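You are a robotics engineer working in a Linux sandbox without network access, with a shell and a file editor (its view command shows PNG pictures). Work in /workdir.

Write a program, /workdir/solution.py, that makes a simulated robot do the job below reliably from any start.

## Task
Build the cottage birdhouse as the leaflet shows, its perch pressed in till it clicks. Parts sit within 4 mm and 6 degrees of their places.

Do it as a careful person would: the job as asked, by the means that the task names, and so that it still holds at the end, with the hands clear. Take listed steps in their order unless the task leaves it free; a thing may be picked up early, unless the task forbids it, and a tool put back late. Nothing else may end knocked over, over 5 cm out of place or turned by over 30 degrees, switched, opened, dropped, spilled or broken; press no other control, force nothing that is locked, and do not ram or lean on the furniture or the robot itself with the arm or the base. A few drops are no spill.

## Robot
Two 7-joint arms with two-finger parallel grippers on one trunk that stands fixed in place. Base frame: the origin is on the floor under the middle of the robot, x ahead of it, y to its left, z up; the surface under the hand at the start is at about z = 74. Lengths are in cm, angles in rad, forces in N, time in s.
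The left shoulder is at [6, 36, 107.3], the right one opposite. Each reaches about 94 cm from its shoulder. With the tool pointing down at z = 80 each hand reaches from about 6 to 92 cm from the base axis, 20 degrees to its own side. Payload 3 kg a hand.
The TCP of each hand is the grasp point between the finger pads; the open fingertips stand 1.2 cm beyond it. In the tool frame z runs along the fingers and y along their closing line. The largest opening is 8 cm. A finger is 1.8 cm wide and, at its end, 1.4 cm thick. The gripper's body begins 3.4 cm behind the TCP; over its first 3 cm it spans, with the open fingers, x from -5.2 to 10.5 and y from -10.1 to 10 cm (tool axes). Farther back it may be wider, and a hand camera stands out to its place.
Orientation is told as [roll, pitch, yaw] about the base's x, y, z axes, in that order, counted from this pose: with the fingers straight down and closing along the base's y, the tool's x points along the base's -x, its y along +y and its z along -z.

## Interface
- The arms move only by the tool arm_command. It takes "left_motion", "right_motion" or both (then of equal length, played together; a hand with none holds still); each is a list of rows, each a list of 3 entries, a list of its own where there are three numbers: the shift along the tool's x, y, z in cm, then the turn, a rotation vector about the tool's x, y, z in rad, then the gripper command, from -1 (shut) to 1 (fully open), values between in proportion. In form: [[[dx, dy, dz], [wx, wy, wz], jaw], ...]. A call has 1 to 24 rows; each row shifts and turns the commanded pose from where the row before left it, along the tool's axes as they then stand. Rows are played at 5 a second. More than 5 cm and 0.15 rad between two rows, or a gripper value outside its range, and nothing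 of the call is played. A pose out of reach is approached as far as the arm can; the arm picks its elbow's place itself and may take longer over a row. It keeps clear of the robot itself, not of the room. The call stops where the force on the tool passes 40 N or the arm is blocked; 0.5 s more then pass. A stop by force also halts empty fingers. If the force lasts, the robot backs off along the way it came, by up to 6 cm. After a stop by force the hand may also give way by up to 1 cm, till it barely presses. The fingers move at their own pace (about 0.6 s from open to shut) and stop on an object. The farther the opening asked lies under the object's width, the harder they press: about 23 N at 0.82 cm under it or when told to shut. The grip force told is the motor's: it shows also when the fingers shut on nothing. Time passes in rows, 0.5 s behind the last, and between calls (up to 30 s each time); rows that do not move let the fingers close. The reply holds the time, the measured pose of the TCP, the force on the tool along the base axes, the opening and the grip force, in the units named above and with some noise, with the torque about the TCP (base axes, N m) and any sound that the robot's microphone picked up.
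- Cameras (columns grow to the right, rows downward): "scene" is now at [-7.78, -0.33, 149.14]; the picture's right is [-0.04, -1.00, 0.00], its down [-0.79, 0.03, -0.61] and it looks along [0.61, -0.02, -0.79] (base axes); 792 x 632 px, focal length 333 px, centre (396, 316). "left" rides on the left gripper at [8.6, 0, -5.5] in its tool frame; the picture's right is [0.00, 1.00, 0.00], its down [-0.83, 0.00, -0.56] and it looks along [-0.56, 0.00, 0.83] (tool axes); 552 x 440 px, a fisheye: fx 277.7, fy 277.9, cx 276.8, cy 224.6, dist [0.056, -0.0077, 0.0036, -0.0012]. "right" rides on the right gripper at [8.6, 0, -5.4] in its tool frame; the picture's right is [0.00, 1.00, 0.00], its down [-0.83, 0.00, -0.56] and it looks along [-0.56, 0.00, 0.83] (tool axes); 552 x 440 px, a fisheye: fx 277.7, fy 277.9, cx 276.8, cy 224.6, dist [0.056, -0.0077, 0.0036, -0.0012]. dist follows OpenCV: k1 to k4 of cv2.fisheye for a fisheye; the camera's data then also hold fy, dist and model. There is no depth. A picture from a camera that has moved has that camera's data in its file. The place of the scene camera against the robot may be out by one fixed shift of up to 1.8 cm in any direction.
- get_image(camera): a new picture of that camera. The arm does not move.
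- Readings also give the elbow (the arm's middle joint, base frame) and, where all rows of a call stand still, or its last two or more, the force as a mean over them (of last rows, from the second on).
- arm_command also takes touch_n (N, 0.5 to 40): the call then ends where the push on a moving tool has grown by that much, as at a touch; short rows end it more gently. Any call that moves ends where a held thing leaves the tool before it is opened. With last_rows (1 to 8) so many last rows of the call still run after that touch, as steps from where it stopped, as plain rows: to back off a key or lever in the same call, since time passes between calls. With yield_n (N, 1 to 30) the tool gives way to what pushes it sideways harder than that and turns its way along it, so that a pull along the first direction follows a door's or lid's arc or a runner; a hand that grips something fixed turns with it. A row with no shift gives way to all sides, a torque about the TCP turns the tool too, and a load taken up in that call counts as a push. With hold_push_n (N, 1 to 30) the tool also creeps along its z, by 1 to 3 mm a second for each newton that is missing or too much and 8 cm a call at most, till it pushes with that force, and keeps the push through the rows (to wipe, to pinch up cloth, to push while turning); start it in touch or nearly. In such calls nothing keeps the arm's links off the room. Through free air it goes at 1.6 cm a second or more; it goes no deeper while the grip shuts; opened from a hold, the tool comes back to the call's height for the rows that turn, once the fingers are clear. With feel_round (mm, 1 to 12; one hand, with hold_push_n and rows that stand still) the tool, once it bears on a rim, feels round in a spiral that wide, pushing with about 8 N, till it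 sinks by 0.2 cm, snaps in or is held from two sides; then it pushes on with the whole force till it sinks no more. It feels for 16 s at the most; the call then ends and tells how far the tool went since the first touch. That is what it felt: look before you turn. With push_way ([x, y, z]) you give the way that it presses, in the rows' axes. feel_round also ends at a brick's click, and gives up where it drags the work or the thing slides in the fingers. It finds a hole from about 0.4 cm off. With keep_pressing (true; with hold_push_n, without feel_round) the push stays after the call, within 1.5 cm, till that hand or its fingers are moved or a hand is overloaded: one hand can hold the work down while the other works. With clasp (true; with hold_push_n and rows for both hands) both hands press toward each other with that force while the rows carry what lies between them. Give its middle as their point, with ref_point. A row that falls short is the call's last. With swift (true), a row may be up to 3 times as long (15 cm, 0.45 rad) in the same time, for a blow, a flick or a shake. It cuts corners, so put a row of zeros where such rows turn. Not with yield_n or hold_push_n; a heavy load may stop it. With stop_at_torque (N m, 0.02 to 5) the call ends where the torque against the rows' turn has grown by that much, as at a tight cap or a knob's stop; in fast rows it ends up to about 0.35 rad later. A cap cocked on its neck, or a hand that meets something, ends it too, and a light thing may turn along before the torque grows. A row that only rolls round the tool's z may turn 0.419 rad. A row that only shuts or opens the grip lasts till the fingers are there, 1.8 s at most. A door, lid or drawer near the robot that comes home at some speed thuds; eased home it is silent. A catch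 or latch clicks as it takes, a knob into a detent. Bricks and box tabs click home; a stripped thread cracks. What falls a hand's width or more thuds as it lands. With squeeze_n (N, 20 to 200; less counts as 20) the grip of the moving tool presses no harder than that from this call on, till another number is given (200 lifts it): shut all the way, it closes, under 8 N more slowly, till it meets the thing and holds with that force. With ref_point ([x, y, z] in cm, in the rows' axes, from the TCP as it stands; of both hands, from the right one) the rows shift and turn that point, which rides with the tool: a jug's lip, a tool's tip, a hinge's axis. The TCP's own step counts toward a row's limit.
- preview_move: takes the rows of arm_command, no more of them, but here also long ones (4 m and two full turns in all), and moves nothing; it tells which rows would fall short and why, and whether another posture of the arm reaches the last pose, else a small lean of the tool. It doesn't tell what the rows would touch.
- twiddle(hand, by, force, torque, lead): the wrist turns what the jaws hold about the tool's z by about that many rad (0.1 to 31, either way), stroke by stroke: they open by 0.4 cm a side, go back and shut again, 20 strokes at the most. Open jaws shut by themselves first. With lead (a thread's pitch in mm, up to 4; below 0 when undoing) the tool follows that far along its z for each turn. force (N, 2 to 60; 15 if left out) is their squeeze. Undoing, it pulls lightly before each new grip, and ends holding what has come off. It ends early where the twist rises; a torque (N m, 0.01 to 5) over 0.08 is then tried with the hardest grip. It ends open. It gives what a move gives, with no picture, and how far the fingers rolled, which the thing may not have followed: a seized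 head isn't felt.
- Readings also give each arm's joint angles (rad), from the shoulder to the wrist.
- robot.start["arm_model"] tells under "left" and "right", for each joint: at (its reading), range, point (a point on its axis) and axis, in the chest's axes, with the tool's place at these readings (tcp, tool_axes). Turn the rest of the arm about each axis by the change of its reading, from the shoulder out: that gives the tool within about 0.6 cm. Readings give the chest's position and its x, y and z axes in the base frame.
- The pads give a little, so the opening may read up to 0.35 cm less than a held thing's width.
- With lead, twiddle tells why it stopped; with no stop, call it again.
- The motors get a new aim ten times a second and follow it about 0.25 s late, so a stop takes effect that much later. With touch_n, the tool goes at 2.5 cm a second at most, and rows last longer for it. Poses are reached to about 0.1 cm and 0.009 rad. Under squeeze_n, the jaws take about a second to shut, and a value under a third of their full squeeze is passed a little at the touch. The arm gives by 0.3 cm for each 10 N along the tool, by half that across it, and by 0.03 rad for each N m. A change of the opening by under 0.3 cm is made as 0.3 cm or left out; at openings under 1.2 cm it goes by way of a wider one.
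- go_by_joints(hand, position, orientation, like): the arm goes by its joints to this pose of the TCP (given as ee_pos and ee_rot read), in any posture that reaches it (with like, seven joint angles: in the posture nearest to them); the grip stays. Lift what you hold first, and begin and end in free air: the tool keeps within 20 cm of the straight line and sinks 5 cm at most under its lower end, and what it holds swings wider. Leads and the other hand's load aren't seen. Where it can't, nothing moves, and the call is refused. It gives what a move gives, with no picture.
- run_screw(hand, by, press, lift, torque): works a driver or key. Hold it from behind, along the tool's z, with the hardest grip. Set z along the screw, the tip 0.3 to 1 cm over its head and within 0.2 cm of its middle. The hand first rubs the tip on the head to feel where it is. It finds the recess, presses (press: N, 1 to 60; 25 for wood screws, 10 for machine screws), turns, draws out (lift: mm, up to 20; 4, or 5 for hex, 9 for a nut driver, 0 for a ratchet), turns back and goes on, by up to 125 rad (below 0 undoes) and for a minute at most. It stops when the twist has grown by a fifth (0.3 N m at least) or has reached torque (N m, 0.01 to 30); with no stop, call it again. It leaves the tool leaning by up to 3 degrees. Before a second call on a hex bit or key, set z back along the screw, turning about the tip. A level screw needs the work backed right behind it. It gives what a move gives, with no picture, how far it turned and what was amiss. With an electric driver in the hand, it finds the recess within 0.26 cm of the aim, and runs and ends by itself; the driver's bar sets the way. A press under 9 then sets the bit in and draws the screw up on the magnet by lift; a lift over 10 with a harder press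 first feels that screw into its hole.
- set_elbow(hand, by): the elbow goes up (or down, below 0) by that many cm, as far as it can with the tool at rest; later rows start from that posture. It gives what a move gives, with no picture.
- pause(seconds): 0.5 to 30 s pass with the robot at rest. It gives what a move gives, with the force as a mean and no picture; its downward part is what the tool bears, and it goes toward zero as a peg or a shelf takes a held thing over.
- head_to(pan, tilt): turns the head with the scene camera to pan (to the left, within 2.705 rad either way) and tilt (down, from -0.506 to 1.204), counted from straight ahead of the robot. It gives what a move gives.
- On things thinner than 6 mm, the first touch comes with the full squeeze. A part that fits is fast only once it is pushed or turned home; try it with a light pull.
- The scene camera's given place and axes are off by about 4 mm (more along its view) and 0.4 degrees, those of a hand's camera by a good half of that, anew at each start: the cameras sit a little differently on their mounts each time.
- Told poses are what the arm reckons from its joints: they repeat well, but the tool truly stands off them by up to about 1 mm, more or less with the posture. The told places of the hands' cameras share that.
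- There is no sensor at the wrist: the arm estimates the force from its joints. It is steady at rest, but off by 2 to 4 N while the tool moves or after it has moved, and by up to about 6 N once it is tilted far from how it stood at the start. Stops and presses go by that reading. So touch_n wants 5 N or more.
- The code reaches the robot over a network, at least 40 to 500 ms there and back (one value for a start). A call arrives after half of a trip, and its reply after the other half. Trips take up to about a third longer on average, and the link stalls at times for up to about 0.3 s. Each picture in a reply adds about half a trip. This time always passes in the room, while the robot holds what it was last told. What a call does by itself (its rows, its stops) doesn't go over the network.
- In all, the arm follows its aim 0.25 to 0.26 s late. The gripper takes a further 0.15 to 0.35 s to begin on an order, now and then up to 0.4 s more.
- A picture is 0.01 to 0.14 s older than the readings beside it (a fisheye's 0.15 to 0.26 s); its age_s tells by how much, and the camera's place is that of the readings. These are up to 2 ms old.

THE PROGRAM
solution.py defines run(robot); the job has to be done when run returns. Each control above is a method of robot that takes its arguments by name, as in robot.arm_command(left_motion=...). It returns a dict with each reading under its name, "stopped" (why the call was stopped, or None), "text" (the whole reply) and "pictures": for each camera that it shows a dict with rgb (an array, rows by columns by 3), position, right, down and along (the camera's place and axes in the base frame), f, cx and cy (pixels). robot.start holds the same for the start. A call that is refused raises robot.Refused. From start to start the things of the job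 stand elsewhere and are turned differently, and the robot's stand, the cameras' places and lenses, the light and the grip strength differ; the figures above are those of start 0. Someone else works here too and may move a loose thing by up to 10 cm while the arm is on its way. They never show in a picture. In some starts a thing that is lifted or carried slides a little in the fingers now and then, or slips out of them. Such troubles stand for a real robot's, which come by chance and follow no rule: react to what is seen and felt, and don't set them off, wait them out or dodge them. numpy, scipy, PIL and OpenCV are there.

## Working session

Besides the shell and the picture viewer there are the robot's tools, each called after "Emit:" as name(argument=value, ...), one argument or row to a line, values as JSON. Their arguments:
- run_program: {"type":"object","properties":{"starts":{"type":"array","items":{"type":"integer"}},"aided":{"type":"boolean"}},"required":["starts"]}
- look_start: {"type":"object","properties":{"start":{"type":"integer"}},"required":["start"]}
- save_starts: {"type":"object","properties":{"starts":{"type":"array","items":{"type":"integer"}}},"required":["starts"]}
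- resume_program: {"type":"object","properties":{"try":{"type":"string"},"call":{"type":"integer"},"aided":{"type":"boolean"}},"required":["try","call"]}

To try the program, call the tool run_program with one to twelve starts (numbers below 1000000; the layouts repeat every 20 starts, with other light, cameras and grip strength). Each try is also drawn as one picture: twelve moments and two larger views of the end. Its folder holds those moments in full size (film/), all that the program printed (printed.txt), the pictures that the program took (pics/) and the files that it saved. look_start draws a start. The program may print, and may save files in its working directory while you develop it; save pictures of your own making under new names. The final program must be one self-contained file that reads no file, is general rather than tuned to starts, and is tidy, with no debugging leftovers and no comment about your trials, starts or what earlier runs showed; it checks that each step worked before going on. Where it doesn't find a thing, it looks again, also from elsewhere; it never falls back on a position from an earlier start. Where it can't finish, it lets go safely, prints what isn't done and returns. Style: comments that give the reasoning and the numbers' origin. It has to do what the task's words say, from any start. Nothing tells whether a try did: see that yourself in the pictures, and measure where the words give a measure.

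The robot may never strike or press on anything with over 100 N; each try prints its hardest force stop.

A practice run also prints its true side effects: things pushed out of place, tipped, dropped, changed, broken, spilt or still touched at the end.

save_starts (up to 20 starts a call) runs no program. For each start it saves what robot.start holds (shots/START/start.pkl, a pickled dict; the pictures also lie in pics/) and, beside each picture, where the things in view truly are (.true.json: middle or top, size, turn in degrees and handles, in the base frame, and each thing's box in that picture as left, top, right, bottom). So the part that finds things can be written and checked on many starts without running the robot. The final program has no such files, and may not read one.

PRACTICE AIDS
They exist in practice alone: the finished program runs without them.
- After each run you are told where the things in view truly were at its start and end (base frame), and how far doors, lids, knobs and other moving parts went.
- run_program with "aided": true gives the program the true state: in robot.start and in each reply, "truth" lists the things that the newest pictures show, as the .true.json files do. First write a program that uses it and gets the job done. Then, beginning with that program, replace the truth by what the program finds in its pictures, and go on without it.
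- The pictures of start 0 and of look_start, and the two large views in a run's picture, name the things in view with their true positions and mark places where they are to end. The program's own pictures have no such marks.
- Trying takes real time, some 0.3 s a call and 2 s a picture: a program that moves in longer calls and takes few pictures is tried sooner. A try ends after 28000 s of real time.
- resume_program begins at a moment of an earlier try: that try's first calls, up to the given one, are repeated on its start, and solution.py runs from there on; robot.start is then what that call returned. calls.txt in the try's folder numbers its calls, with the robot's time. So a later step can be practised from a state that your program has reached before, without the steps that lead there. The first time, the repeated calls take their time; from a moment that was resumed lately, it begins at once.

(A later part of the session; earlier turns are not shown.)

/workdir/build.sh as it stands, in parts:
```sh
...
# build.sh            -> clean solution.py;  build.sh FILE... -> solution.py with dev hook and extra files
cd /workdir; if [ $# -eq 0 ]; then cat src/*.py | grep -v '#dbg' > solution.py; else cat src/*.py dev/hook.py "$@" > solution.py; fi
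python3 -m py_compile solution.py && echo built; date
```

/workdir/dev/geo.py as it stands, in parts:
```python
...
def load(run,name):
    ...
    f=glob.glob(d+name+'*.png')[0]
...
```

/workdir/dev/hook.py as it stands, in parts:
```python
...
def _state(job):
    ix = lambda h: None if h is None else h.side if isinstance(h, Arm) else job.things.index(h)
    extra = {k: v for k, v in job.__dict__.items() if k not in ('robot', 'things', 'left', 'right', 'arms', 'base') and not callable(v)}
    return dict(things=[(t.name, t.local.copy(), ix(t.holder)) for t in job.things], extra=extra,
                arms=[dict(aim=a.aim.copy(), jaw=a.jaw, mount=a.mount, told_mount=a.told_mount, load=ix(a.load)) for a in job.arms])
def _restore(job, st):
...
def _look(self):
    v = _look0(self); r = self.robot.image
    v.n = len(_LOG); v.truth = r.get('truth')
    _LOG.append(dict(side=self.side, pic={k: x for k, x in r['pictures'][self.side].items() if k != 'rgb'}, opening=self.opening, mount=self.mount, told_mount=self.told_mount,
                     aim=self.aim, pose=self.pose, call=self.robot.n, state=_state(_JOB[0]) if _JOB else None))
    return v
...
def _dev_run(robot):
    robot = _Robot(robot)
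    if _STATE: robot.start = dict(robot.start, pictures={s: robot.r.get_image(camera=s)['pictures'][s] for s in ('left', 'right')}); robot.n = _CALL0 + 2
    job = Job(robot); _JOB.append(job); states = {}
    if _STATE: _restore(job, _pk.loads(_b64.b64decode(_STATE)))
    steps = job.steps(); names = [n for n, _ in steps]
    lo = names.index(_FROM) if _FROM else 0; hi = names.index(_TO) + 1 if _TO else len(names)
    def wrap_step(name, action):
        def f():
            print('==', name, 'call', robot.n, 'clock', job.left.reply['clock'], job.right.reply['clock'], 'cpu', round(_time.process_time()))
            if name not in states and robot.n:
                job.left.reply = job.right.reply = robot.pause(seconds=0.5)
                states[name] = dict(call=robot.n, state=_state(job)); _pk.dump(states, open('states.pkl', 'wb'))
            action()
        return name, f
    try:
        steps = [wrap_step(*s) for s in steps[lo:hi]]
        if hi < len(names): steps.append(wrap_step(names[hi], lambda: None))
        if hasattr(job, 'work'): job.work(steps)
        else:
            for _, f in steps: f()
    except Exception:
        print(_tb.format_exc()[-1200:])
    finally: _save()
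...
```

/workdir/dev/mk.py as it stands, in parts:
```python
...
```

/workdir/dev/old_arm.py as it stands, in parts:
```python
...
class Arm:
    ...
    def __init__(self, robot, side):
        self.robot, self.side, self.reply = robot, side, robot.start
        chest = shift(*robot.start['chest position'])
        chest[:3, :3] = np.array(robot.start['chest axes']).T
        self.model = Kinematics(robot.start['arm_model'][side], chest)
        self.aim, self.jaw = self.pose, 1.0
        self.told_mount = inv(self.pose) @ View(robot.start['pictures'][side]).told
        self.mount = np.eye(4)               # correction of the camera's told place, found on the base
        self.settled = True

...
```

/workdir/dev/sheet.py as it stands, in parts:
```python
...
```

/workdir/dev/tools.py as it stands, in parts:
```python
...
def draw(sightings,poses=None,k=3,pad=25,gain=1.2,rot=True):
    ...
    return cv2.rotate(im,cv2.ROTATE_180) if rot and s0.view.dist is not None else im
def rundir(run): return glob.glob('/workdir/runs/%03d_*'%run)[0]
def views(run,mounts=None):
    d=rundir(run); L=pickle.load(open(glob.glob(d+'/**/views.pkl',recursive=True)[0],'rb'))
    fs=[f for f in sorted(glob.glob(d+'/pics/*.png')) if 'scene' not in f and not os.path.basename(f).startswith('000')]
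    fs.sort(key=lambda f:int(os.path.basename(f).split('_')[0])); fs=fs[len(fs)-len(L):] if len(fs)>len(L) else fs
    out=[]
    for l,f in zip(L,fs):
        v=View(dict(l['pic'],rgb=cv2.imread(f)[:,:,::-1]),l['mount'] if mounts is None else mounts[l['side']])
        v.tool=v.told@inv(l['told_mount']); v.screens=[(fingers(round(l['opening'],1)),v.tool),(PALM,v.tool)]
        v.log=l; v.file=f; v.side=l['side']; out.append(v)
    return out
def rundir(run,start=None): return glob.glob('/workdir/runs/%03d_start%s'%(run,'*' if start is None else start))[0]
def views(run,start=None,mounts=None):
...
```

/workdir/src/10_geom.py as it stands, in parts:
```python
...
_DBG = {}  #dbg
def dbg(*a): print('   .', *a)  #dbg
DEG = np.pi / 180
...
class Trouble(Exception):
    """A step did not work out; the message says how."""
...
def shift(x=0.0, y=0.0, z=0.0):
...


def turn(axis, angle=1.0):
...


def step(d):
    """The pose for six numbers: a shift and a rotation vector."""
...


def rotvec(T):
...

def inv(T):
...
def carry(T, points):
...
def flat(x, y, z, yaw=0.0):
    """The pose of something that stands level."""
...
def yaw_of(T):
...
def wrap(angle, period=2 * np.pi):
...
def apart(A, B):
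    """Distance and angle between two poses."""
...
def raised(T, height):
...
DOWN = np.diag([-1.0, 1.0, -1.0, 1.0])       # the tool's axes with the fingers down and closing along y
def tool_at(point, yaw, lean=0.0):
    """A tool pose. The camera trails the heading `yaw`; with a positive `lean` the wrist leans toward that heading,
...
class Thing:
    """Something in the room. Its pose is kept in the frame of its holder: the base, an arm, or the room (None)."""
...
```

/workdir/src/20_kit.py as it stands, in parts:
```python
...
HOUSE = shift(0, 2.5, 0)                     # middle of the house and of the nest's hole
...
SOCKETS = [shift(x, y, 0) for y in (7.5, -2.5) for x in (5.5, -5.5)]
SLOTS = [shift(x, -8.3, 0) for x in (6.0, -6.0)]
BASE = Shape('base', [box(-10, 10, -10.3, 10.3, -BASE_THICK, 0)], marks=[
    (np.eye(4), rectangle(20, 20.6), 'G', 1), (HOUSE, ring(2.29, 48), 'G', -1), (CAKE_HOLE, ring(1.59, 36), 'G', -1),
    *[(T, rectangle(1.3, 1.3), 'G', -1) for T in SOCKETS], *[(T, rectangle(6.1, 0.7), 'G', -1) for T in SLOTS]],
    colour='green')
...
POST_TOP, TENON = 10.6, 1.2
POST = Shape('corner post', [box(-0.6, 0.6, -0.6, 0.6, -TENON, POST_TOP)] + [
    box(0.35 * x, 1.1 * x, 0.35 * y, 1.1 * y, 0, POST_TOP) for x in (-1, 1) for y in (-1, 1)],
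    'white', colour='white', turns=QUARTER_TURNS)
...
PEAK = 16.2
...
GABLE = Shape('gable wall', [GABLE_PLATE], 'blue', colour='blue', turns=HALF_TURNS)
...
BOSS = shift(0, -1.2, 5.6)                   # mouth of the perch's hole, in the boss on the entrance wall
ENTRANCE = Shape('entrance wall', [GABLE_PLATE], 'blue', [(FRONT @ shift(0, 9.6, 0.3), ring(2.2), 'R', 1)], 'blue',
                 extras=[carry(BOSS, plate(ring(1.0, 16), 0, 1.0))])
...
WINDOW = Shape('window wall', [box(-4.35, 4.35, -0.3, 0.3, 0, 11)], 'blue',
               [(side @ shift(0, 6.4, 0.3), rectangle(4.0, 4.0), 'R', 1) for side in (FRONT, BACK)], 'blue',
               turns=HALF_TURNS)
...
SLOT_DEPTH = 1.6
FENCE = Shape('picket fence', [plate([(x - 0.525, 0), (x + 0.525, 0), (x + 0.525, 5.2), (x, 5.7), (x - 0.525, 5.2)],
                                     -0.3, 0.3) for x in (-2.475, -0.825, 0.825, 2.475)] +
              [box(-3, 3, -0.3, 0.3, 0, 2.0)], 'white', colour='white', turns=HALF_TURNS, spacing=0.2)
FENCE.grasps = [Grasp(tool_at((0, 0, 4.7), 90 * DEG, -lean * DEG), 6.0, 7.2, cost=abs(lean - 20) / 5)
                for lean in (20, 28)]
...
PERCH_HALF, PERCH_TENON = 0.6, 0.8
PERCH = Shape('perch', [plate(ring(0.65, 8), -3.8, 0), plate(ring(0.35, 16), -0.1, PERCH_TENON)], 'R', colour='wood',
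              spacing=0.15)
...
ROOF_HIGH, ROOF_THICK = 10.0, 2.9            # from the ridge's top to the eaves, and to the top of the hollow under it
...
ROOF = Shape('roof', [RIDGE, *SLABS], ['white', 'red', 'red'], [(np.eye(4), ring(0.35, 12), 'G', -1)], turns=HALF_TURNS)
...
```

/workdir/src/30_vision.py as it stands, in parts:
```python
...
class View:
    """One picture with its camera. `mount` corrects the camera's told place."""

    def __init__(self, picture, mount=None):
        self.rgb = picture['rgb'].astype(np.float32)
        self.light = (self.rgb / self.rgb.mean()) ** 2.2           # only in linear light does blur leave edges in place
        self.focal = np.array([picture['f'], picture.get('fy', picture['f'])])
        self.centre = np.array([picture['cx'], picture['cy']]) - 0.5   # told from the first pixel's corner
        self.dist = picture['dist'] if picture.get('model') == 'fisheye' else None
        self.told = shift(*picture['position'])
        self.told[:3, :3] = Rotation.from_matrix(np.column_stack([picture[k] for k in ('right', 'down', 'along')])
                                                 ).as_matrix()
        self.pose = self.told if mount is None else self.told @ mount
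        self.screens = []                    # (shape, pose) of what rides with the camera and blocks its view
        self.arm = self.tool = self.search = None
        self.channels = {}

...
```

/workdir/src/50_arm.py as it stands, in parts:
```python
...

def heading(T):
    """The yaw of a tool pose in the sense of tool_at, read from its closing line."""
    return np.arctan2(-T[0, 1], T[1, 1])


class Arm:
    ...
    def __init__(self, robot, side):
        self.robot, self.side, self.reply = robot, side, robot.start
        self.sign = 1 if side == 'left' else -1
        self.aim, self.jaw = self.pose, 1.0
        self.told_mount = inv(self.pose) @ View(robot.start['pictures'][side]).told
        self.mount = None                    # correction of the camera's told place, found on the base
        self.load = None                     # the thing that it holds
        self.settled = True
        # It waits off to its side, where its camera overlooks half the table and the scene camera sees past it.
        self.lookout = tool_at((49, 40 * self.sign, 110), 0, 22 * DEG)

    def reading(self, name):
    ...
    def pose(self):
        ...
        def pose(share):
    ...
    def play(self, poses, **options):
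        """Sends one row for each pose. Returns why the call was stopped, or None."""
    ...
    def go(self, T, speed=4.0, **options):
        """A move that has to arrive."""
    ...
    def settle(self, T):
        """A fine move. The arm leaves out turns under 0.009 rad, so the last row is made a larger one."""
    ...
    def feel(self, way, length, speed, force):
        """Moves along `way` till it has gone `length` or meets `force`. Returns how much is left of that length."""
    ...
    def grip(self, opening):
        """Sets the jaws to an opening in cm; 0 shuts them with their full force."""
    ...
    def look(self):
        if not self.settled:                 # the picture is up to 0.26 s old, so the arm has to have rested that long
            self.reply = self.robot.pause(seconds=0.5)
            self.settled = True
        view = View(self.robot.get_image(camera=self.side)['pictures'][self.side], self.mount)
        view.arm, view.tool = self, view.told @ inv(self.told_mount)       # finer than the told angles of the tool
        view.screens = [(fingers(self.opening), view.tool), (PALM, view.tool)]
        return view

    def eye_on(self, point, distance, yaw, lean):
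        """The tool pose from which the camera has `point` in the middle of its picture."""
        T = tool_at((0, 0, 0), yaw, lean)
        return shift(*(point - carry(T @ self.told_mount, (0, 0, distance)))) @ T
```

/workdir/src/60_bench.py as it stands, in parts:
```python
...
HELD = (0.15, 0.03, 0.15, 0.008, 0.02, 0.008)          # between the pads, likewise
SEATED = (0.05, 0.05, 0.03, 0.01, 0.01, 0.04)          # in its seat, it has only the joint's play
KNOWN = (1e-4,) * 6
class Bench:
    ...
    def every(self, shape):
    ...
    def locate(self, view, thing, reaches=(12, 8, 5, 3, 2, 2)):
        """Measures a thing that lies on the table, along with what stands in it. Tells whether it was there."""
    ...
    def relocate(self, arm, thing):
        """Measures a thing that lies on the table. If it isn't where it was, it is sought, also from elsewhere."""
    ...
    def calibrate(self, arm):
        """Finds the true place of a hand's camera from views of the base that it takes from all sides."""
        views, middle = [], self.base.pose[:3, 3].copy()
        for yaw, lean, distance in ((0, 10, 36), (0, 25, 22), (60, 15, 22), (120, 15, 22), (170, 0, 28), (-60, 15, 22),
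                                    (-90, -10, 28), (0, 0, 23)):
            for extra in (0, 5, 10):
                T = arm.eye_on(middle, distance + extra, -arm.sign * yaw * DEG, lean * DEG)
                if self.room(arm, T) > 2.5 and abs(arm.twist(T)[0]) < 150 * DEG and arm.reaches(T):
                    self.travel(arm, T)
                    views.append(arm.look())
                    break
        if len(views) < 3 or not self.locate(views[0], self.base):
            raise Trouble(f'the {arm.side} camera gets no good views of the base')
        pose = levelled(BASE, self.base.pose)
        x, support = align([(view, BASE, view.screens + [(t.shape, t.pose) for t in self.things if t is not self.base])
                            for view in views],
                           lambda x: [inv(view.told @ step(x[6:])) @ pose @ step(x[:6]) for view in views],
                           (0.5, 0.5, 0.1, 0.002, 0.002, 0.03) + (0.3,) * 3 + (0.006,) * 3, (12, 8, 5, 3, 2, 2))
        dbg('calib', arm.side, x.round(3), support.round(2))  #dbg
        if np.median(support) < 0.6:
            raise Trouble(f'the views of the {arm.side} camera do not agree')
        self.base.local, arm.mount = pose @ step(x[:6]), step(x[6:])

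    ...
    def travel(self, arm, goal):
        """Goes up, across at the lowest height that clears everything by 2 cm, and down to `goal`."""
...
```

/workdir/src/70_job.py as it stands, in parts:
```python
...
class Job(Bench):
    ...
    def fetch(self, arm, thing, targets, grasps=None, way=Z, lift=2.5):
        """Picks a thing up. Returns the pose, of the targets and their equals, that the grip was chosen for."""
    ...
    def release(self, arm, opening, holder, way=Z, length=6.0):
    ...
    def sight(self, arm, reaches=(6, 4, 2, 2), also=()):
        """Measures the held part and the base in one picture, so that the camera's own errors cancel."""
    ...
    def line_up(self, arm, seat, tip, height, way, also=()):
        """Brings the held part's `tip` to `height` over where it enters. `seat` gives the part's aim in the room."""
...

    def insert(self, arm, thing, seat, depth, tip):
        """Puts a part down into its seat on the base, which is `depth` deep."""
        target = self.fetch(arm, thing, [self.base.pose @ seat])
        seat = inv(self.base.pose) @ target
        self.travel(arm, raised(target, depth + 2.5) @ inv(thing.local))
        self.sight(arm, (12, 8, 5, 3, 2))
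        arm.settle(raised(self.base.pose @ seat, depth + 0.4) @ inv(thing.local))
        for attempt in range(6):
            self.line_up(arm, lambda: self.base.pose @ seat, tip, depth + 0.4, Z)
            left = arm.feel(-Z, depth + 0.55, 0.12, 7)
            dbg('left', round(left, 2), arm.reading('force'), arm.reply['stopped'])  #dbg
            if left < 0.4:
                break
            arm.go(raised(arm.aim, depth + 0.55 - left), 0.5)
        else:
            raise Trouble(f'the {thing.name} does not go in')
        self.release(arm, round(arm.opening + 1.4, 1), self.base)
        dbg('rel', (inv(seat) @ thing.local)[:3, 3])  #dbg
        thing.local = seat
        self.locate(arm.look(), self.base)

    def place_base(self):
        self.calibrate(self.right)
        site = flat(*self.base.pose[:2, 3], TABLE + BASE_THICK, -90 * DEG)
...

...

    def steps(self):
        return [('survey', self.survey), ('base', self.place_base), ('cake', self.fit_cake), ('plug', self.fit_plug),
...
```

```bash
cd /workdir && head -48 runs/012_start6/printed.txt | cut -c1-230; ls runs/012_start6/film
```

```text
== survey call 0 clock 0.0 0.0 cpu 0
== base call 9 clock 9.0 10.3 cpu 8
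   . fit 2 | base 1.00 0.23 -0.37 0.06 r 0 -2 7
   . calib right [ 0.075 -0.391 -0.047  0.001  0.     0.001  0.045 -0.274  0.012  0.003 -0.003 -0.001] [1. 1. 1. 1. 1. 1. 1.]
   . fit 9 | base 1.00 0.01 0.03 -0.02 r 0 0 0
   . width base 6.56 [-3.9 -4.5  7.5] 32.0
   . fit 10 | base 1.00 -0.12 -0.02 -0.02 r 0 0 0
== cake call 66 clock 19.1 96.3 cpu 9
   . fit 11 | seed cake 0.84 -0.38 -0.00 -0.01 r 0 0 0
   . width seed cake 2.88 [0.7 1.  3.3] 32.0
   . fit 12 | seed cake 0.53 -0.08 -0.01 -0.04 r 1 -3 0 | base 1.00 0.01 -0.00 -0.02 r 0 -1 0
   . fit 13 | seed cake 0.49 -0.06 -0.03 -0.05 r 4 -3 0 | base 1.00 0.00 -0.01 -0.00 r 0 -1 0
   . line_up [ 0.213 -0.188 -0.   ] [-0.     0.009  0.004]
   . fit 14 | seed cake 0.62 0.03 -0.02 -0.03 r 3 2 0 | base 1.00 -0.01 -0.01 -0.01 r 0 -1 0
   . line_up [-0.02   0.072 -0.009] [ 0.002  0.012 -0.004]
   . fit 15 | seed cake 0.71 0.04 -0.01 -0.05 r 2 5 0 | base 1.00 0.01 0.02 -0.01 r 0 -1 0
   . line_up [ 0.289 -0.009 -0.041] [0.007 0.005 0.   ]
   . fit 16 | seed cake 0.68 0.01 -0.00 -0.02 r 0 3 0 | base 1.00 -0.02 0.00 -0.03 r 0 -1 0
   . line_up [ 0.028 -0.001  0.029] [0.01  0.005 0.   ]
   . call 101 arm_command stopped: stopped in row 18 (right hand): the force on the tool changed by as much as was asked; the commanded pose now lies on the row's line, as far along as the tool got | []
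   . left 0.26 [ 0.7 -0.7  1.1] stopped in row 18 (right hand): the force on the tool changed by as much as was asked; the commanded pose now lies on the row's line, as far along as the tool got
   . rel [ 0.263 -0.242  0.187]
   . fit 17 | base 1.00 0.05 -0.03 -0.03 r 0 -1 0 | seed cake 0.96 0.05 0.05 -0.01 r -1 3 0
== plug call 106 clock 97.7 150.8 cpu 9
   . fit 18 | nest plug 0.94 -0.40 -0.05 0.00 r 0 0 0
   . width nest plug 4.27 [0.6 0.  1.2] 32.0
   . fit 19 | nest plug 0.42 -0.08 -0.01 -0.11 r 0 -5 0 | base 0.99 -0.02 -0.02 -0.02 r 0 0 0
   . fit 20 | nest plug 0.59 -0.05 -0.02 0.02 r 0 -4 0 | base 1.00 -0.01 0.02 -0.02 r 0 0 0
   . line_up [ 0.306 -0.105  0.119] [-0.007  0.004  0.002]
   . fit 21 | nest plug 0.77 -0.04 -0.02 0.02 r 0 -7 0 | base 1.00 0.01 0.01 -0.03 r 0 0 0
   . line_up [-0.065 -0.039  0.007] [-0.014  0.005  0.003]
   . fit 22 | nest plug 0.83 -0.00 -0.01 0.00 r 0 -2 0 | base 1.00 0.00 -0.02 -0.01 r 0 0 0
   . line_up [ 0.257 -0.043  0.118] [-0.004  0.005 -0.002]
   . fit 23 | nest plug 0.83 0.01 -0.01 -0.01 r 0 -1 0 | base 1.00 0.00 0.01 -0.02 r 0 0 0
   . line_up [-0.008 -0.035 -0.042] [-0.005  0.005 -0.002]
   . left 0.08 [ 0.1 -0.5  4.3] None
   . rel [ 0.096 -0.231  0.03 ]
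   . fit 24 | base 1.00 -0.00 0.02 -0.03 r 0 0 0 | seed cake 0.97 0.01 -0.02 0.00 r 0 0 0 | nest plug 0.62 0.02 0.00 -0.00 r 0 0 0
== left call 146 clock 152.2 205.1 cpu 10
   . fit 25 | base 0.98 0.11 0.33 -0.07 r 0 1 2 | seed cake 1.00 0.00 0.02 0.00 r -1 0 0 | nest plug 1.00 0.03 0.00 -0.00 r -1 1 0
   . calib left [ 0.238  0.029 -0.067 -0.     0.001 -0.002 -0.198 -0.007 -0.07  -0.001 -0.001  0.002] [1.   1.   0.99 0.98 0.97 0.99 1.  ]
== post 0 call 187 clock 263.1 214.7 cpu 10
   . fit 32 | rack of the posts 1.00 0.03 -0.18 -0.02 r 0 0 -3 | corner post 0.97 0.00 -0.01 -0.01 r 0 -1 0 | corner post 0.68 -0.00 0.01 -0.00 r -1 0 3 | corner post 0.25 -0.00 0.00 -0.00 r 0 0 0 | corner post 0.00 0.00 0.00 0.00
   . width corner post 2.2 [ 1.7  0.6 -0.1] 32.1
   . fit 33 | corner post 0.77 -0.07 0.03 -0.01 r 0 -4 0 | base 1.00 0.02 0.00 -0.05 r 0 0 -1
   . fit 34 | corner post 0.83 -0.01 0.01 0.01 r 2 1 0 | base 1.00 0.00 0.01 -0.05 r 0 0 0
   . line_up [ 0.088  0.091 -0.057] [ 0.    -0.001  0.005]
   . fit 35 | corner post 0.85 -0.01 0.00 0.00 r 0 0 0 | base 1.00 -0.03 0.02 -0.06 r 0 0 0
00_0s.png
01_25s.png
02_48s.png
03_72s.png
04_96s.png
05_124s.png
06_147s.png
07_189s.png
08_239s.png
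09_304s.png
10_375s.png
11_442s.png
```

View /workdir/runs/012_start6/film.png

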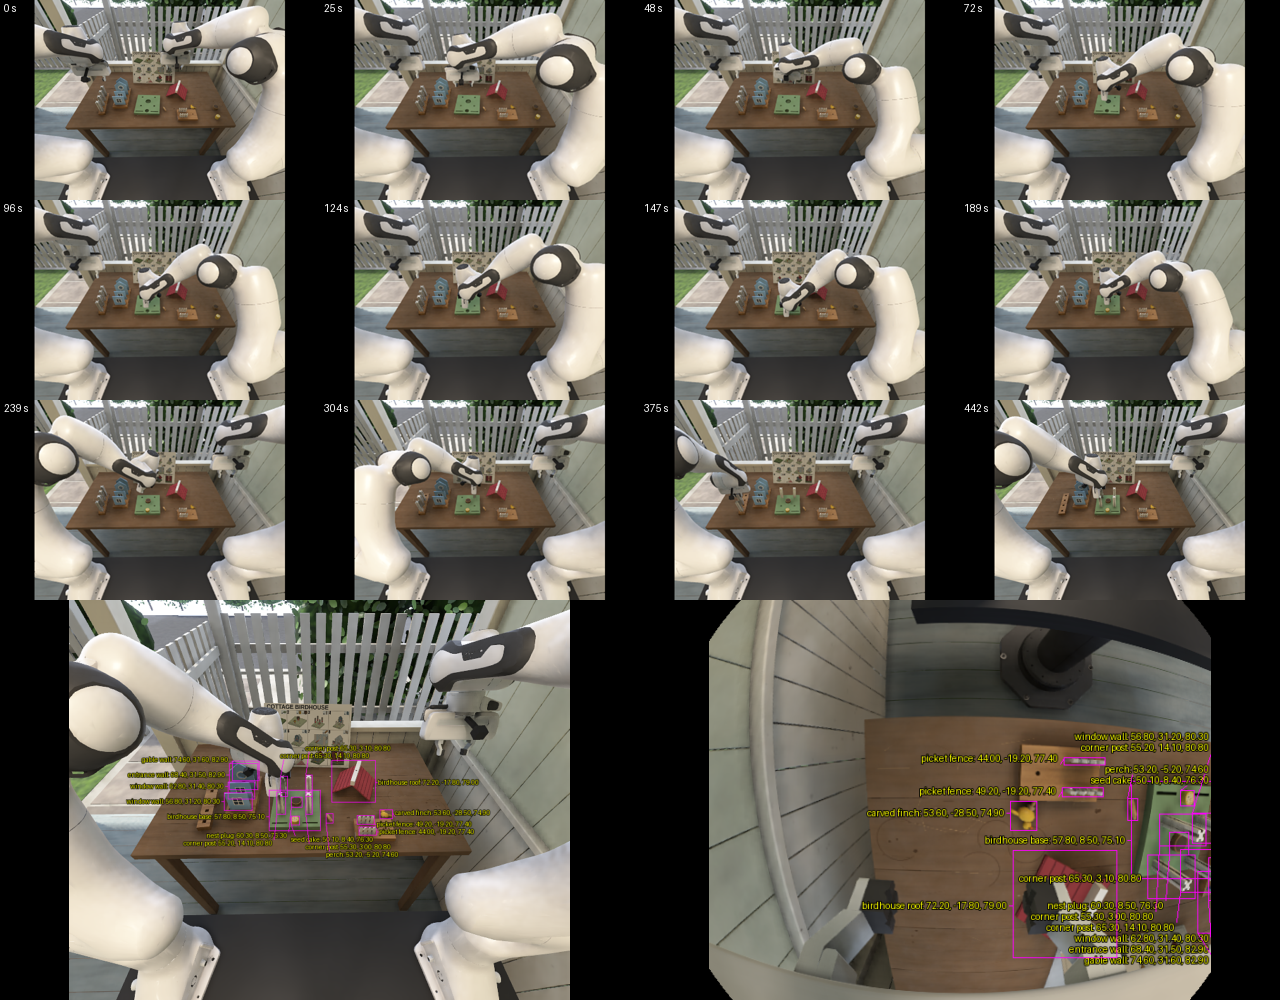

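```bash
cd /workdir && python3 - <<'E'
import re
p='dev/tools.py'; s=open(p).read()
i=s.index('def rundir(run):'); j=s.index('def rundir(run,start=None)')
s=s[:i]+s[j:]
s=s.replace("v.log=l; v.file=f; v.side=l['side']; out.append(v)","v.log=l; v.file=f; v.side=l['side']; v.n=len(out); out.append(v)")
s+='''
_SHAPES={s.name:s for s in list(globals().values()) if isinstance(s,Shape)}
class FakeArm:
    def __init__(s,side,pose): s.side,s.pose,s.aim=side,pose,pose
def bench_at(v,cls=None):
    """the job's state when view v was taken"""
    st=v.log['state']; b=(cls or Job).__new__(cls or Job)
    b.arms=b.left,b.right=[FakeArm(sd,v.tool if sd==v.side else d['aim']) for sd,d in zip(('left','right'),st['arms'])]
    b.things=[Thing(_SHAPES[n],T) for n,T,_ in st['things']]
    ob=lambda h: None if h is None else getattr(b,h) if isinstance(h,str) else b.things[h]
    for t,(_,_,h) in zip(b.things,st['things']): t.holder=ob(h)
    for a,d in zip(b.arms,st['arms']): a.load=ob(d['load']); a.look=lambda:v
    b.__dict__.update(st['extra']); b.base=(b.every(BASE) or [None])[0]; v.arm=getattr(b,v.side)
    return b
def last(only=None,**k):
    S,P,_,_=_DBG['align']; i=[j for j in range(len(S)) if only is None or j in only]
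    return draw([S[j] for j in i],[P[j] for j in i],**k)
'''
open(p,'w').write(s)
E
cd dev; python3 - <<'E'
from tools import *
V=views(12)
for v in V[::3]:
    print(v.n,v.side,'tool-pose',(v.tool-v.log['pose'])[:3,3],(inv(v.log['pose'])@v.tool)[:3,3],rotvec(v.tool@inv(v.log['pose'])),'aim-pose',(v.log['aim']-v.log['pose'])[:3,3],rotvec(v.log['aim']@inv(v.tool)))
print(V[0].log['told_mount'],V[1].log['told_mount'])
E
```

```text
0 left tool-pose [ 0.044  0.009 -0.01 ] [-0.044  0.009 -0.007] [0.001 0.    0.001] aim-pose [-0.02   0.03  -0.037] [ 0.001 -0.     0.001]
3 right tool-pose [-0.024 -0.003 -0.142] [-0.039 -0.002  0.139] [ 0.    -0.     0.001] aim-pose [ 0.028  0.    -0.041] [ 0.004  0.002 -0.001]
6 right tool-pose [-0.391 -0.234 -0.051] [-0.343  0.3    0.051] [ 0.    -0.002  0.001] aim-pose [ 0.041 -0.031  0.036] [-0.     0.002  0.002]
9 right tool-pose [-0.263  0.074 -0.037] [-0.061  0.266  0.035] [ 0.    -0.002  0.   ] aim-pose [ 0.007 -0.029 -0.023] [0.002 0.005 0.001]
12 right tool-pose [-0.293  0.063 -0.04 ] [-0.062  0.293  0.04 ] [-0.002 -0.002  0.002] aim-pose [-0.002 -0.024  0.027] [-0.003  0.002  0.001]
15 right tool-pose [-0.322  0.061 -0.054] [-0.062  0.321  0.056] [-0.    -0.002 -0.001] aim-pose [-0.01  -0.023 -0.052] [0.001 0.003 0.   ]
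18 right tool-pose [-0.169  0.118 -0.029] [0.037 0.203 0.029] [-0.001 -0.     0.   ] aim-pose [-0.037  0.017  0.089] [ 0.003 -0.002  0.003]
21 right tool-pose [-0.294  0.076 -0.062] [-0.076  0.294  0.062] [-0.001 -0.002  0.001] aim-pose [0.011 0.02  0.037] [-0.003  0.004  0.002]
24 right tool-pose [-0.319  0.071 -0.052] [-0.073  0.319  0.051] [-0.    -0.001  0.001] aim-pose [ 0.025 -0.027  0.019] [-0.003  0.004 -0.002]
27 left tool-pose [ 0.035 -0.033 -0.04 ] [-0.055  0.014  0.027] [0.003 0.001 0.001] aim-pose [ 0.027  0.05  -0.092] [-0.002  0.002  0.001]
30 left tool-pose [ 0.03   0.029 -0.012] [-0.042 -0.011  0.001] [ 0.    -0.001  0.   ] aim-pose [ 0.069  0.024 -0.084] [-0.    -0.     0.005]
33 left tool-pose [ 0.033 -0.067  0.015] [-0.066  0.033 -0.014] [ 0.003 -0.    -0.001] aim-pose [ 0.13   0.034 -0.059] [-0.002  0.002  0.004]
36 left tool-pose [ 0.02  -0.04  -0.061] [-0.041  0.02   0.061] [ 0.003 -0.001  0.001] aim-pose [ 0.071  0.019 -0.048] [-0.001  0.001  0.003]
39 left tool-pose [-0.023 -0.05   0.005] [-0.051 -0.023 -0.005] [ 0.002 -0.002  0.001] aim-pose [ 0.017  0.049 -0.033] [-0.004 -0.004  0.007]
42 left tool-pose [ 0.012 -0.002 -0.001] [-0.002  0.012  0.001] [ 0.003 -0.001  0.001] aim-pose [ 0.001  0.05  -0.138] [ 0.    -0.001 -0.004]
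45 left tool-pose [ 0.03  -0.012 -0.01 ] [-0.028 -0.015  0.01 ] [-0.001  0.     0.001] aim-pose [ 0.026 -0.005 -0.03 ] [ 0.004 -0.     0.002]
48 left tool-pose [ 0.03  -0.002 -0.031] [-0.002  0.03   0.031] [ 0.003 -0.001  0.001] aim-pose [ 0.075  0.022 -0.055] [-0.001  0.001  0.004]
[[ 0.    -0.826 -0.564  8.601]
 [ 1.     0.     0.     0.   ]
 [-0.    -0.564  0.826 -5.443]
 [ 0.     0.     0.     1.   ]] [[ 0.    -0.826 -0.563  8.75 ]
 [ 1.    -0.     0.001 -0.12 ]
 [-0.001 -0.563  0.826 -5.51 ]
 [ 0.     0.     0.     1.   ]]
```

```bash
cd /workdir/dev; python3 - <<'E'
from tools import *
V=views(12)
for side in ('left','right'):
    vs=[v for v in V if v.side==side]
    A=np.vstack([np.c_[v.log['pose'][:3,:3],np.eye(3)] for v in vs]); b=np.concatenate([v.told[:3,3]-v.log['pose'][:3,3] for v in vs])
    x=np.linalg.lstsq(A,b,rcond=None)[0]; print(side,x,(A@x-b).std())
    M0=inv(vs[0].log['pose'])@vs[0].told
    r=np.array([rotvec(inv(v.log['pose'])@v.told@inv(M0)) for v in vs]); print(r.mean(0)*1e3,r.std(0)*1e3)
    A=np.vstack([np.c_[np.eye(3),v.log['pose'][:3,:3].T] for v in vs]); x=np.linalg.lstsq(A,r.ravel(),rcond=None)[0]; print(x*1e3,(A@x-r.ravel()).std()*1e3)
for k in range(20):
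    s=pickle.load(open(f'/workdir/shots/{k}/start.pkl','rb')); o=[]
    for side in ('left','right'):
        T=shift(*s[side+'_ee_pos']); T[:3,:3]=Rotation.from_euler('xyz',s[side+'_ee_rot']).as_matrix()@DOWN[:3,:3]
        M=inv(T)@View(s['pictures'][side]).told; o+=[M[:3,3],M[:3,2],M[:3,0]]
    print(k,*o)
print({k:v for k,v in s['pictures']['left'].items() if k!='rgb'})
E
```

```text
left [ 8.564 -0.001 -5.487  0.006 -0.005 -0.036] 0.016727294061547552
[0.357 1.677 0.389] [0.758 1.164 0.531]
[ 1.122  1.469  1.325  0.947 -1.018  0.897] 0.5715759795670836
right [ 8.557 -0.001 -5.428 -0.189 -0.135  0.043] 0.01655712948092698
[1.811 0.616 0.346] [0.901 0.765 0.593]
[ 1.185  1.327  0.545  0.698 -1.119  0.184] 0.5516066557745128
0 [ 8.57  0.01 -5.46] [-0.563  0.     0.827] [-0.001  1.    -0.001] [ 8.68  0.16 -5.45] [-0.562  0.     0.827] [-0.  1. -0.]
1 [ 8.57  0.   -5.45] [-0.562  0.001  0.827] [ 0.     1.    -0.001] [ 8.539 -0.21  -5.467] [-0.56  -0.     0.828] [-0.  1. -0.]
2 [ 8.58   0.007 -5.42 ] [-0.562 -0.     0.827] [0. 1. 0.] [ 8.49  0.19 -5.45] [-0.562  0.     0.827] [0.001 1.    0.   ]
3 [ 8.55 -0.01 -5.44] [-0.562 -0.     0.827] [-0.001  1.     0.   ] [ 8.7   0.17 -5.46] [-0.562 -0.001  0.827] [-0.001  1.    -0.   ]
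4 [ 8.57  0.   -5.42] [-0.562 -0.     0.827] [0.    1.    0.001] [ 8.63  -0.147 -5.45 ] [-0.562  0.     0.827] [0.001 1.    0.   ]
5 [ 8.57  -0.009 -5.44 ] [-0.561 -0.     0.828] [0. 1. 0.] [ 8.605  0.163 -5.469] [-0.561  0.001  0.828] [ 0.001  1.    -0.   ]
6 [ 8.601  0.    -5.443] [-0.564  0.     0.826] [ 0.  1. -0.] [ 8.75 -0.12 -5.51] [-0.563  0.001  0.826] [ 0.     1.    -0.001]
7 [ 8.55  0.03 -5.42] [-0.564 -0.001  0.826] [-0.001  1.     0.001] [ 8.73 -0.05 -5.48] [-0.563 -0.001  0.826] [-0.001  1.     0.   ]
8 [ 8.561  0.01  -5.423] [-0.564  0.001  0.826] [-0.     1.    -0.001] [ 8.42 -0.09 -5.46] [-0.564 -0.     0.826] [-0.001  1.    -0.001]
9 [ 8.56   0.002 -5.45 ] [-0.561  0.001  0.828] [ 0.001  1.    -0.001] [ 8.34  0.04 -5.43] [-0.562  0.001  0.827] [ 0.001  1.    -0.001]
10 [ 8.57  -0.007 -5.45 ] [-0.562  0.001  0.827] [ 0.001  1.    -0.   ] [ 8.406  0.129 -5.465] [-0.563  0.002  0.827] [ 0.001  1.    -0.001]
11 [ 8.59  -0.007 -5.44 ] [-0.563  0.     0.826] [0.001 1.    0.   ] [ 8.63 -0.15 -5.47] [-0.563 -0.     0.827] [-0.  1.  0.]
12 [ 8.58  0.01 -5.45] [-0.562 -0.003  0.827] [-0.002  1.     0.002] [ 8.35  0.1  -5.49] [-0.561 -0.002  0.828] [-0.001  1.     0.002]
13 [ 8.55  0.   -5.46] [-0.561 -0.001  0.827] [0.    1.    0.001] [ 8.819  0.029 -5.478] [-0.56  -0.002  0.828] [-0.001  1.     0.002]
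14 [ 8.57 -0.01 -5.46] [-0.562  0.001  0.827] [ 0.001  1.    -0.001] [ 8.56   0.247 -5.47 ] [-0.563  0.001  0.827] [-0.     1.    -0.002]
15 [ 8.53  0.   -5.46] [-0.563 -0.001  0.827] [-0.001  1.     0.   ] [ 8.46 -0.09 -5.49] [-0.563 -0.001  0.827] [-0.001  1.     0.001]
16 [ 8.571 -0.03  -5.443] [-0.562 -0.     0.827] [-0.001  1.    -0.001] [ 8.62  0.18 -5.49] [-0.561  0.     0.828] [-0.001  1.    -0.001]
17 [ 8.55   0.013 -5.43 ] [-0.562  0.002  0.827] [ 0.002  1.    -0.001] [ 8.6   0.16 -5.48] [-0.561  0.001  0.828] [ 0.001  1.    -0.001]
18 [ 8.531  0.03  -5.443] [-0.564 -0.001  0.826] [-0.001  1.     0.001] [ 8.39  0.05 -5.49] [-0.563 -0.001  0.827] [-0.001  1.     0.   ]
19 [ 8.59 -0.01 -5.45] [-0.563 -0.     0.827] [0. 1. 0.] [ 8.56  0.15 -5.5 ] [-0.562 -0.     0.827] [-0.  1.  0.]
{'position': array([ 35.65,  26.56, 106.16]), 'right': array([ 0.,  1., -0.]), 'down': array([0.827, 0.   , 0.563]), 'along': array([ 0.563, -0.   , -0.827]), 'f': 277.7, 'cx': 276.8, 'cy': 224.6, 'fy': 277.9, 'dist': array([ 0.056, -0.008,  0.004, -0.001]), 'model': 'fisheye', 'age_s': 0.187}
```

```bash
cd /workdir && python3 - <<'E'
p='src/50_arm.py'; s=open(p).read()
s=s.replace('''        self.told_mount = inv(self.pose) @ View(robot.start['pictures'][side]).told
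        self.mount = None                    # correction of the camera's told place, found on the base
''','''        self.mount = np.eye(4)               # correction of the camera's told place, found on the base
''')
s=s.replace('''        view = View(self.robot.get_image(camera=self.side)['pictures'][self.side], self.mount)
        view.arm, view.tool = self, view.told @ inv(self.told_mount)       # finer than the told angles of the tool
''','''        view = View(self.robot.get_image(camera=self.side)['pictures'][self.side])
        # The camera's axes are told more finely than the tool's, but its place may be 2 mm off the arm's reckoning.
        view.arm, view.tool = self, view.pose @ inv(CAMERA)
        view.tool[:3, 3] = self.pose[:3, 3]
        view.pose = view.tool @ CAMERA @ self.mount
''')
s=s.replace("T @ self.told_mount","T @ CAMERA")
s=s.replace('''def heading(T):''','''CAMERA = shift(8.565, 0, -5.445) @ turn(Y, -34.23 * DEG) @ turn(Z, 90 * DEG)   # a hand's camera, in the tool's frame


def heading(T):''')
open(p,'w').write(s)
p='src/30_vision.py'; s=open(p).read()
s=s.replace('''    """One picture with its camera. `mount` corrects the camera's told place."""

    def __init__(self, picture, mount=None):''','''    """One picture with its camera."""

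    def __init__(self, picture):''')
s=s.replace('''        self.told = shift(*picture['position'])
        self.told[:3, :3] = Rotation.from_matrix(np.column_stack([picture[k] for k in ('right', 'down', 'along')])
                                                 ).as_matrix()
        self.pose = self.told if mount is None else self.told @ mount
''','''        self.pose = shift(*picture['position'])
        axes = np.column_stack([picture[k] for k in ('right', 'down', 'along')])
        self.pose[:3, :3] = Rotation.from_matrix(axes).as_matrix()
''')
open(p,'w').write(s)
p='src/60_bench.py'; s=open(p).read()
s=s.replace("inv(view.told @ step(x[6:]))","inv(view.pose @ step(x[6:]))").replace("pose @ step(x[:6]), step(x[6:])","pose @ step(x[:6]), arm.mount @ step(x[6:])")
s=s.replace("SEATED = (0.05, 0.05, 0.03, 0.01, 0.01, 0.04) ","SEATED = (0.05, 0.05, 0.03, 0.003, 0.003, 0.04)")
open(p,'w').write(s)
p='dev/hook.py'; s=open(p).read()
s=s.replace(" told_mount=a.told_mount,","").replace(" told_mount=self.told_mount,","")
s=s.replace('''    if _STATE: robot.start = dict(robot.start, pictures={s: robot.r.get_image(camera=s)['pictures'][s] for s in ('left', 'right')}); robot.n = _CALL0 + 2
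''','''    robot.n = _CALL0
''')
open(p,'w').write(s)
p='dev/tools.py'; s=open(p).read()
s=s.replace('''        v=View(dict(l['pic'],rgb=cv2.imread(f)[:,:,::-1]),l['mount'] if mounts is None else mounts[l['side']])
        v.tool=v.told@inv(l['told_mount']);''','''        v=View(dict(l['pic'],rgb=cv2.imread(f)[:,:,::-1])); m=l['mount'] if mounts is None else mounts[l['side']]
        v.tool=v.pose@inv(CAMERA); v.tool[:3,3]=l['pose'][:3,3]; v.pose=v.tool@CAMERA@(np.eye(4) if m is None else m);''')
open(p,'w').write(s)

p='src/20_kit.py'; s=open(p).read()
s=s.replace("tool_at((0, 0, 4.7), 90 * DEG, -lean * DEG)","tool_at((0, 0, 5.0), 90 * DEG, -lean * DEG)")
open(p,'w').write(s)

p='src/70_job.py'; s=open(p).read()
i=s.index("    def insert(self"); j=s.index("    def place_base")
s=s[:i]+'''    def insert(self, arm, thing, seat, depth, tip=(0, 0, 0), posts=()):
        """Puts a part down into its seat on the base, which is `depth` deep; a wall, between its two `posts`."""
        target = self.fetch(arm, thing, [self.base.pose @ seat])
        seat = inv(self.base.pose) @ target

        def aim():
            if not posts:
                return self.base.pose @ seat
            a, b = (carry(post.pose, (0, 0, POST_TOP)) for post in posts)
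            yaw = yaw_of(self.base.pose @ seat)
            return flat(*(a + b)[:2] / 2, self.base.pose[2, 3], yaw + wrap(np.arctan2(*(b - a)[1::-1]) - yaw, np.pi))

        self.travel(arm, raised(target, depth + 2.5) @ inv(thing.local))
        self.sight(arm, (12, 8, 5, 3, 2), posts)
        arm.settle(raised(aim(), depth + 0.4) @ inv(thing.local))
        first = min(depth, 1.6)
        for attempt in range(6):
            self.line_up(arm, aim, tip, depth + 0.4, Z, posts)
            left = arm.feel(-Z, first + 0.5, 0.12, 7)
            dbg('left', round(left, 2), arm.reading('force'))  #dbg
            if left < 0.4:
                break
            arm.go(raised(arm.aim, first + 0.5 - left), 0.5)
        else:
            raise Trouble(f'the {thing.name} does not go in')
        if depth > first:
            left = arm.feel(-Z, depth - first + left - 0.5, 0.4, 8)
            dbg('left', round(left, 2), arm.reading('force'))  #dbg
            left = arm.feel(-Z, 0.5 + left, 0.12, 7)
            dbg('left', round(left, 2), arm.reading('force'))  #dbg
        self.release(arm, round(arm.opening + 1.0, 1), self.base)
        dbg('rel', (inv(seat) @ thing.local)[:3, 3])  #dbg
        thing.local = seat
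        self.locate(arm.look(), self.base)

'''+s[j:]
i=s.index("    def steps(self)")
s=s[:i]+'''    def loose(self, shape):
        return [thing for thing in self.every(shape) if thing.holder is not self.base]

    def fit_wall(self, shape, a, b):
        """Slides a wall down between the posts in two sockets."""
        posts = [min(self.every(POST), key=lambda post: apart(post.pose, self.base.pose @ SOCKETS[k])[0]) for k in (a, b)]
        p, q = SOCKETS[a][:3, 3], SOCKETS[b][:3, 3]
        self.insert(self.left, self.loose(shape)[0], flat(*(p + q) / 2, np.arctan2(*(p - q)[1::-1])), POST_TOP, posts=posts)

    def fit_perch(self):
        left, right, perch, wall = self.left, self.right, self.every(PERCH)[0], self.every(ENTRANCE)[0]
        self.travel(left, left.lookout)
        self.fetch(right, perch, [wall.pose @ BOSS], way=-self.base.pose[:3, 1], lift=2)
        back = tool_at((0, 10.0, 8.5), 90 * DEG, 20 * DEG)
        left.grip(8)
        self.travel(left, self.base.pose @ shift(0, 1.5, 8) @ back)
        self.relocate(left, self.base)
        left.go(self.base.pose @ shift(0, 1.0, 0) @ back, 0.6, touch_n=7)
        left.go(self.base.pose @ back, 0.3)
        left.look()
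        out = -self.base.pose[:3, 1]
        self.travel(right, shift(*(3 * out)) @ wall.pose @ BOSS @ inv(perch.local))
        self.sight(right, (12, 8, 5, 3, 2), [wall])
        right.settle(shift(*((PERCH_TENON + 0.3) * out)) @ wall.pose @ BOSS @ inv(perch.local))
        self.line_up(right, lambda: wall.pose @ BOSS, (0, PERCH_TENON, 0), PERCH_TENON + 0.3, out, [wall])
        left_ = right.feel(-out, PERCH_TENON + 0.6, 0.1, 7)
        dbg('left', left_, right.reading('force'))  #dbg
        self.sight(right, also=[wall])
        dbg('perch', (inv(wall.pose @ BOSS) @ perch.pose)[:3, 3])  #dbg
        p0 = right.pose
        right.play([right.aim] * 3, hold_push_n=28, feel_round=3, push_way=(right.aim[:3, :3].T @ -out).round(3).tolist())
        dbg(right.reply['text'][:900], (right.pose - p0)[:3, 3])  #dbg
        right.aim = right.pose
        self.sight(right, also=[wall])
        dbg('perch', (inv(wall.pose @ BOSS) @ perch.pose)[:3, 3])  #dbg
        self.release(right, 2.8, self.base, out, 3)
        left.go(shift(*(-1.0 * out)) @ left.aim, 0.5)
        left.go(raised(left.aim, 10))
        self.travel(left, left.lookout)
        self.locate(right.look(), self.base)

    def fit_fence(self, k):
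        self.insert(self.right, self.loose(FENCE)[0], SLOTS[k] @ shift(z=-SLOT_DEPTH), SLOT_DEPTH)

    def fit_roof(self):
        self.insert(self.right, self.every(ROOF)[0], HOUSE @ shift(z=PEAK + ROOF_THICK), 1.6)

    def steps(self):
        part = functools.partial
        return [('survey', self.survey), ('base', self.place_base), ('cake', self.fit_cake), ('plug', self.fit_plug),
                ('left', self.ready_left), *[(f'post{k}', part(self.fit_post, k)) for k in range(4)],
                ('gable', part(self.fit_wall, GABLE, 0, 1)), ('window0', part(self.fit_wall, WINDOW, 0, 2)),
                ('window1', part(self.fit_wall, WINDOW, 1, 3)), ('entrance', part(self.fit_wall, ENTRANCE, 2, 3)),
                ('perch', self.fit_perch), ('fence0', part(self.fit_fence, 0)), ('fence1', part(self.fit_fence, 1)),
                ('roof', self.fit_roof), ('finch', lambda: None)]
'''
open(p,'w').write(s)
E
cd dev; python3 -c "
from tools import *
print(CAMERA)"; cd ..; python3 dev/mk.py -t entrance
```

```text
[[ 0.    -0.827 -0.563  8.565]
 [ 1.     0.     0.     0.   ]
 [ 0.    -0.563  0.827 -5.445]
 [ 0.     0.     0.     1.   ]]
built
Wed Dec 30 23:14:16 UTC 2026
```

Emit:
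run_program(
  starts=[6],
  aided=true,
)

```text
start 6: the program ran to its end; ended at 569 s after 388 calls; force stops 0; side effects: bh side is still touched; picture: runs/013_start6/film.png
truly, at the start (base frame, cm): birdhouse base middle [57.9, 8.6, 75.1], turned -93.0 degrees; nest plug middle [53.3, -47.2, 75.5], turned -28.0 degrees; seed cake middle [43.9, -45.5, 75.5], turned -138.0 degrees; corner post middle [50.7, 44.5, 80.8], turned -83.0 degrees; corner post middle [56.4, 45.3, 80.8], turned -83.0 degrees; corner post middle [62.2, 46.0, 80.8], turned -83.0 degrees; corner post middle [67.9, 46.7, 80.8], turned -83.0 degrees; window wall middle [56.8, 31.2, 80.3], turned -89.0 degrees; window wall middle [62.8, 31.4, 80.3], turned -89.0 degrees; entrance wall middle [68.4, 31.5, 82.9], turned -89.0 degrees; gable wall middle [74.6, 31.6, 82.9], turned -89.0 degrees; picket fence middle [44.0, -19.2, 77.4], turned -91.0 degrees; picket fence middle [49.2, -19.2, 77.4], turned -91.0 degrees; birdhouse roof middle [72.2, -17.8, 79.0], turned -109.0 degrees; carved finch middle [53.6, -28.5, 74.9], turned 58.0 degrees; perch middle [53.2, -5.2, 74.6], turned -65.0 degrees
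truly, at the end (base frame, cm): birdhouse base middle [57.9, 8.6, 75.1], turned -90.0 degrees; nest plug middle [60.4, 8.6, 76.3], turned 21.0 degrees; seed cake middle [50.2, 8.5, 76.3], turned -92.0 degrees; corner post middle [55.4, 14.1, 80.8], turned 180.0 degrees; corner post middle [55.4, 3.1, 80.8], turned 180.0 degrees; corner post middle [65.4, 14.1, 80.8], turned 180.0 degrees; corner post middle [65.4, 3.0, 80.8], turned -180.0 degrees; window wall middle [60.8, 3.1, 92.7], turned -180.0 degrees; window wall middle [62.7, 31.6, 80.3], turned -90.0 degrees; entrance wall middle [68.3, 31.6, 82.9], turned -90.0 degrees; gable wall middle [65.4, 8.6, 84.3], turned -90.0 degrees; picket fence middle [44.0, -19.2, 77.4], turned -91.0 degrees; picket fence middle [49.2, -19.2, 77.4], turned -91.0 degrees; birdhouse roof middle [72.2, -17.8, 79.0], turned -109.0 degrees; carved finch middle [53.6, -28.5, 74.9], turned 58.0 degrees; perch middle [53.2, -5.2, 74.6], turned -65.0 degrees
ndow wall 0.99 0.01 -0.00 0.01 r 0 0 0 | base 1.00 0.08 -0.00 -0.01 r 0 0 0 | corner post 0.77 0.00 -0.03 0.00 r 0 0 -12 | corner post 0.96 0.01 -0.00 -0.00 r 0 0 6
   . line_up [0.07  0.031 0.05 ] [-0.003 -0.005 -0.003]
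   . call 373 arm_command stopped: stopped in row 12 (left hand): the force on the tool changed by as much as was asked; the commanded pose now lies on the row's line, as far along as the tool got | []
   . left 1.41 [ 0.7  0.2 -0.1]
   . fit 55 | window wall 0.99 -0.01 0.00 -0.01 r 0 0 0 | base 1.00 0.00 0.01 -0.02 r 0 0 0 | corner post 0.91 0.00 -0.01 0.00 r 0 0 2 | corner post 0.00 0.00 0.00 0.00 r 0 0 0
   . line_up [ 0.001 -0.055 -0.016] [-0.004 -0.006 -0.003]
   . call 378 arm_command stopped: stopped in row 12 (left hand): the force on the tool changed by as much as was asked; the commanded pose now lies on the row's line, as far along as the tool got | []
   . left 1.4 [0.2 1.  0.1]
   . fit 56 | window wall 0.99 0.01 0.00 -0.00 r 0 1 0 | base 1.00 0.00 -0.01 -0.02 r 0 0 0 | corner post 0.97 0.01 -0.01 -0.00 r 0 0 8 | corner post 0.98 0.01 -0.00 -0.00 r 0 0 7
   . line_up [-0.055  0.029 -0.002] [-0.003 -0.004 -0.004]
   . call 383 arm_command stopped: stopped in row 12 (left hand): the force on the tool changed by as much as was asked; the commanded pose now lies on the row's line, as far along as the tool got | []
   . left 1.46 [-0.3  0.4  0.6]
   . fit 57 | window wall 0.97 0.01 -0.00 -0.00 r 0 -1 0 | base 1.00 -0.06 -0.00 -0.04 r 0 0 1 | corner post 0.75 0.00 0.01 -0.00 r 0 0 8 | corner post 1.00 -0.00 0.00 -0.00 r 0 0 2
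   . line_up [-0.    -0.018  0.023] [-0.002 -0.006 -0.003]
   . call 387 arm_command stopped: stopped in row 11 (left hand): the force on the tool changed by as much as was asked; the commanded pose now lies on the row's line, as far along as the tool got | []
   . left 1.44 [0.9 0.  0.4]
Traceback (most recent call last):
  File "solution.py", line 1309, in _dev_run
    for _, f in steps: f()
                       ~^^
  File "solution.py", line 1302, in f
    action()
    ~~~~~~^^
  File "solution.py", line 1201, in fit_wall
    self.insert(self.left, self.loose(shape)[0], flat(*(p + q) / 2, np.arctan2(*(p - q)[1::-1])), POST_TOP, posts=posts)
    ~~~~~~~~~~~^^^^^^^^^^^^^^^^^^^^^^^^^^^^^^^^^^^^^^^^^^^^^^^^^^^^^^^^^^^^^^^^^^^^^^^^^^^^^^^^^^^^^^^^^^^^^^^^^^^^^^^^^
  File "solution.py", line 1164, in insert
    raise Trouble(f'the {thing.name} does not go in')
<run_path>.Trouble: the window wall does not go in
```

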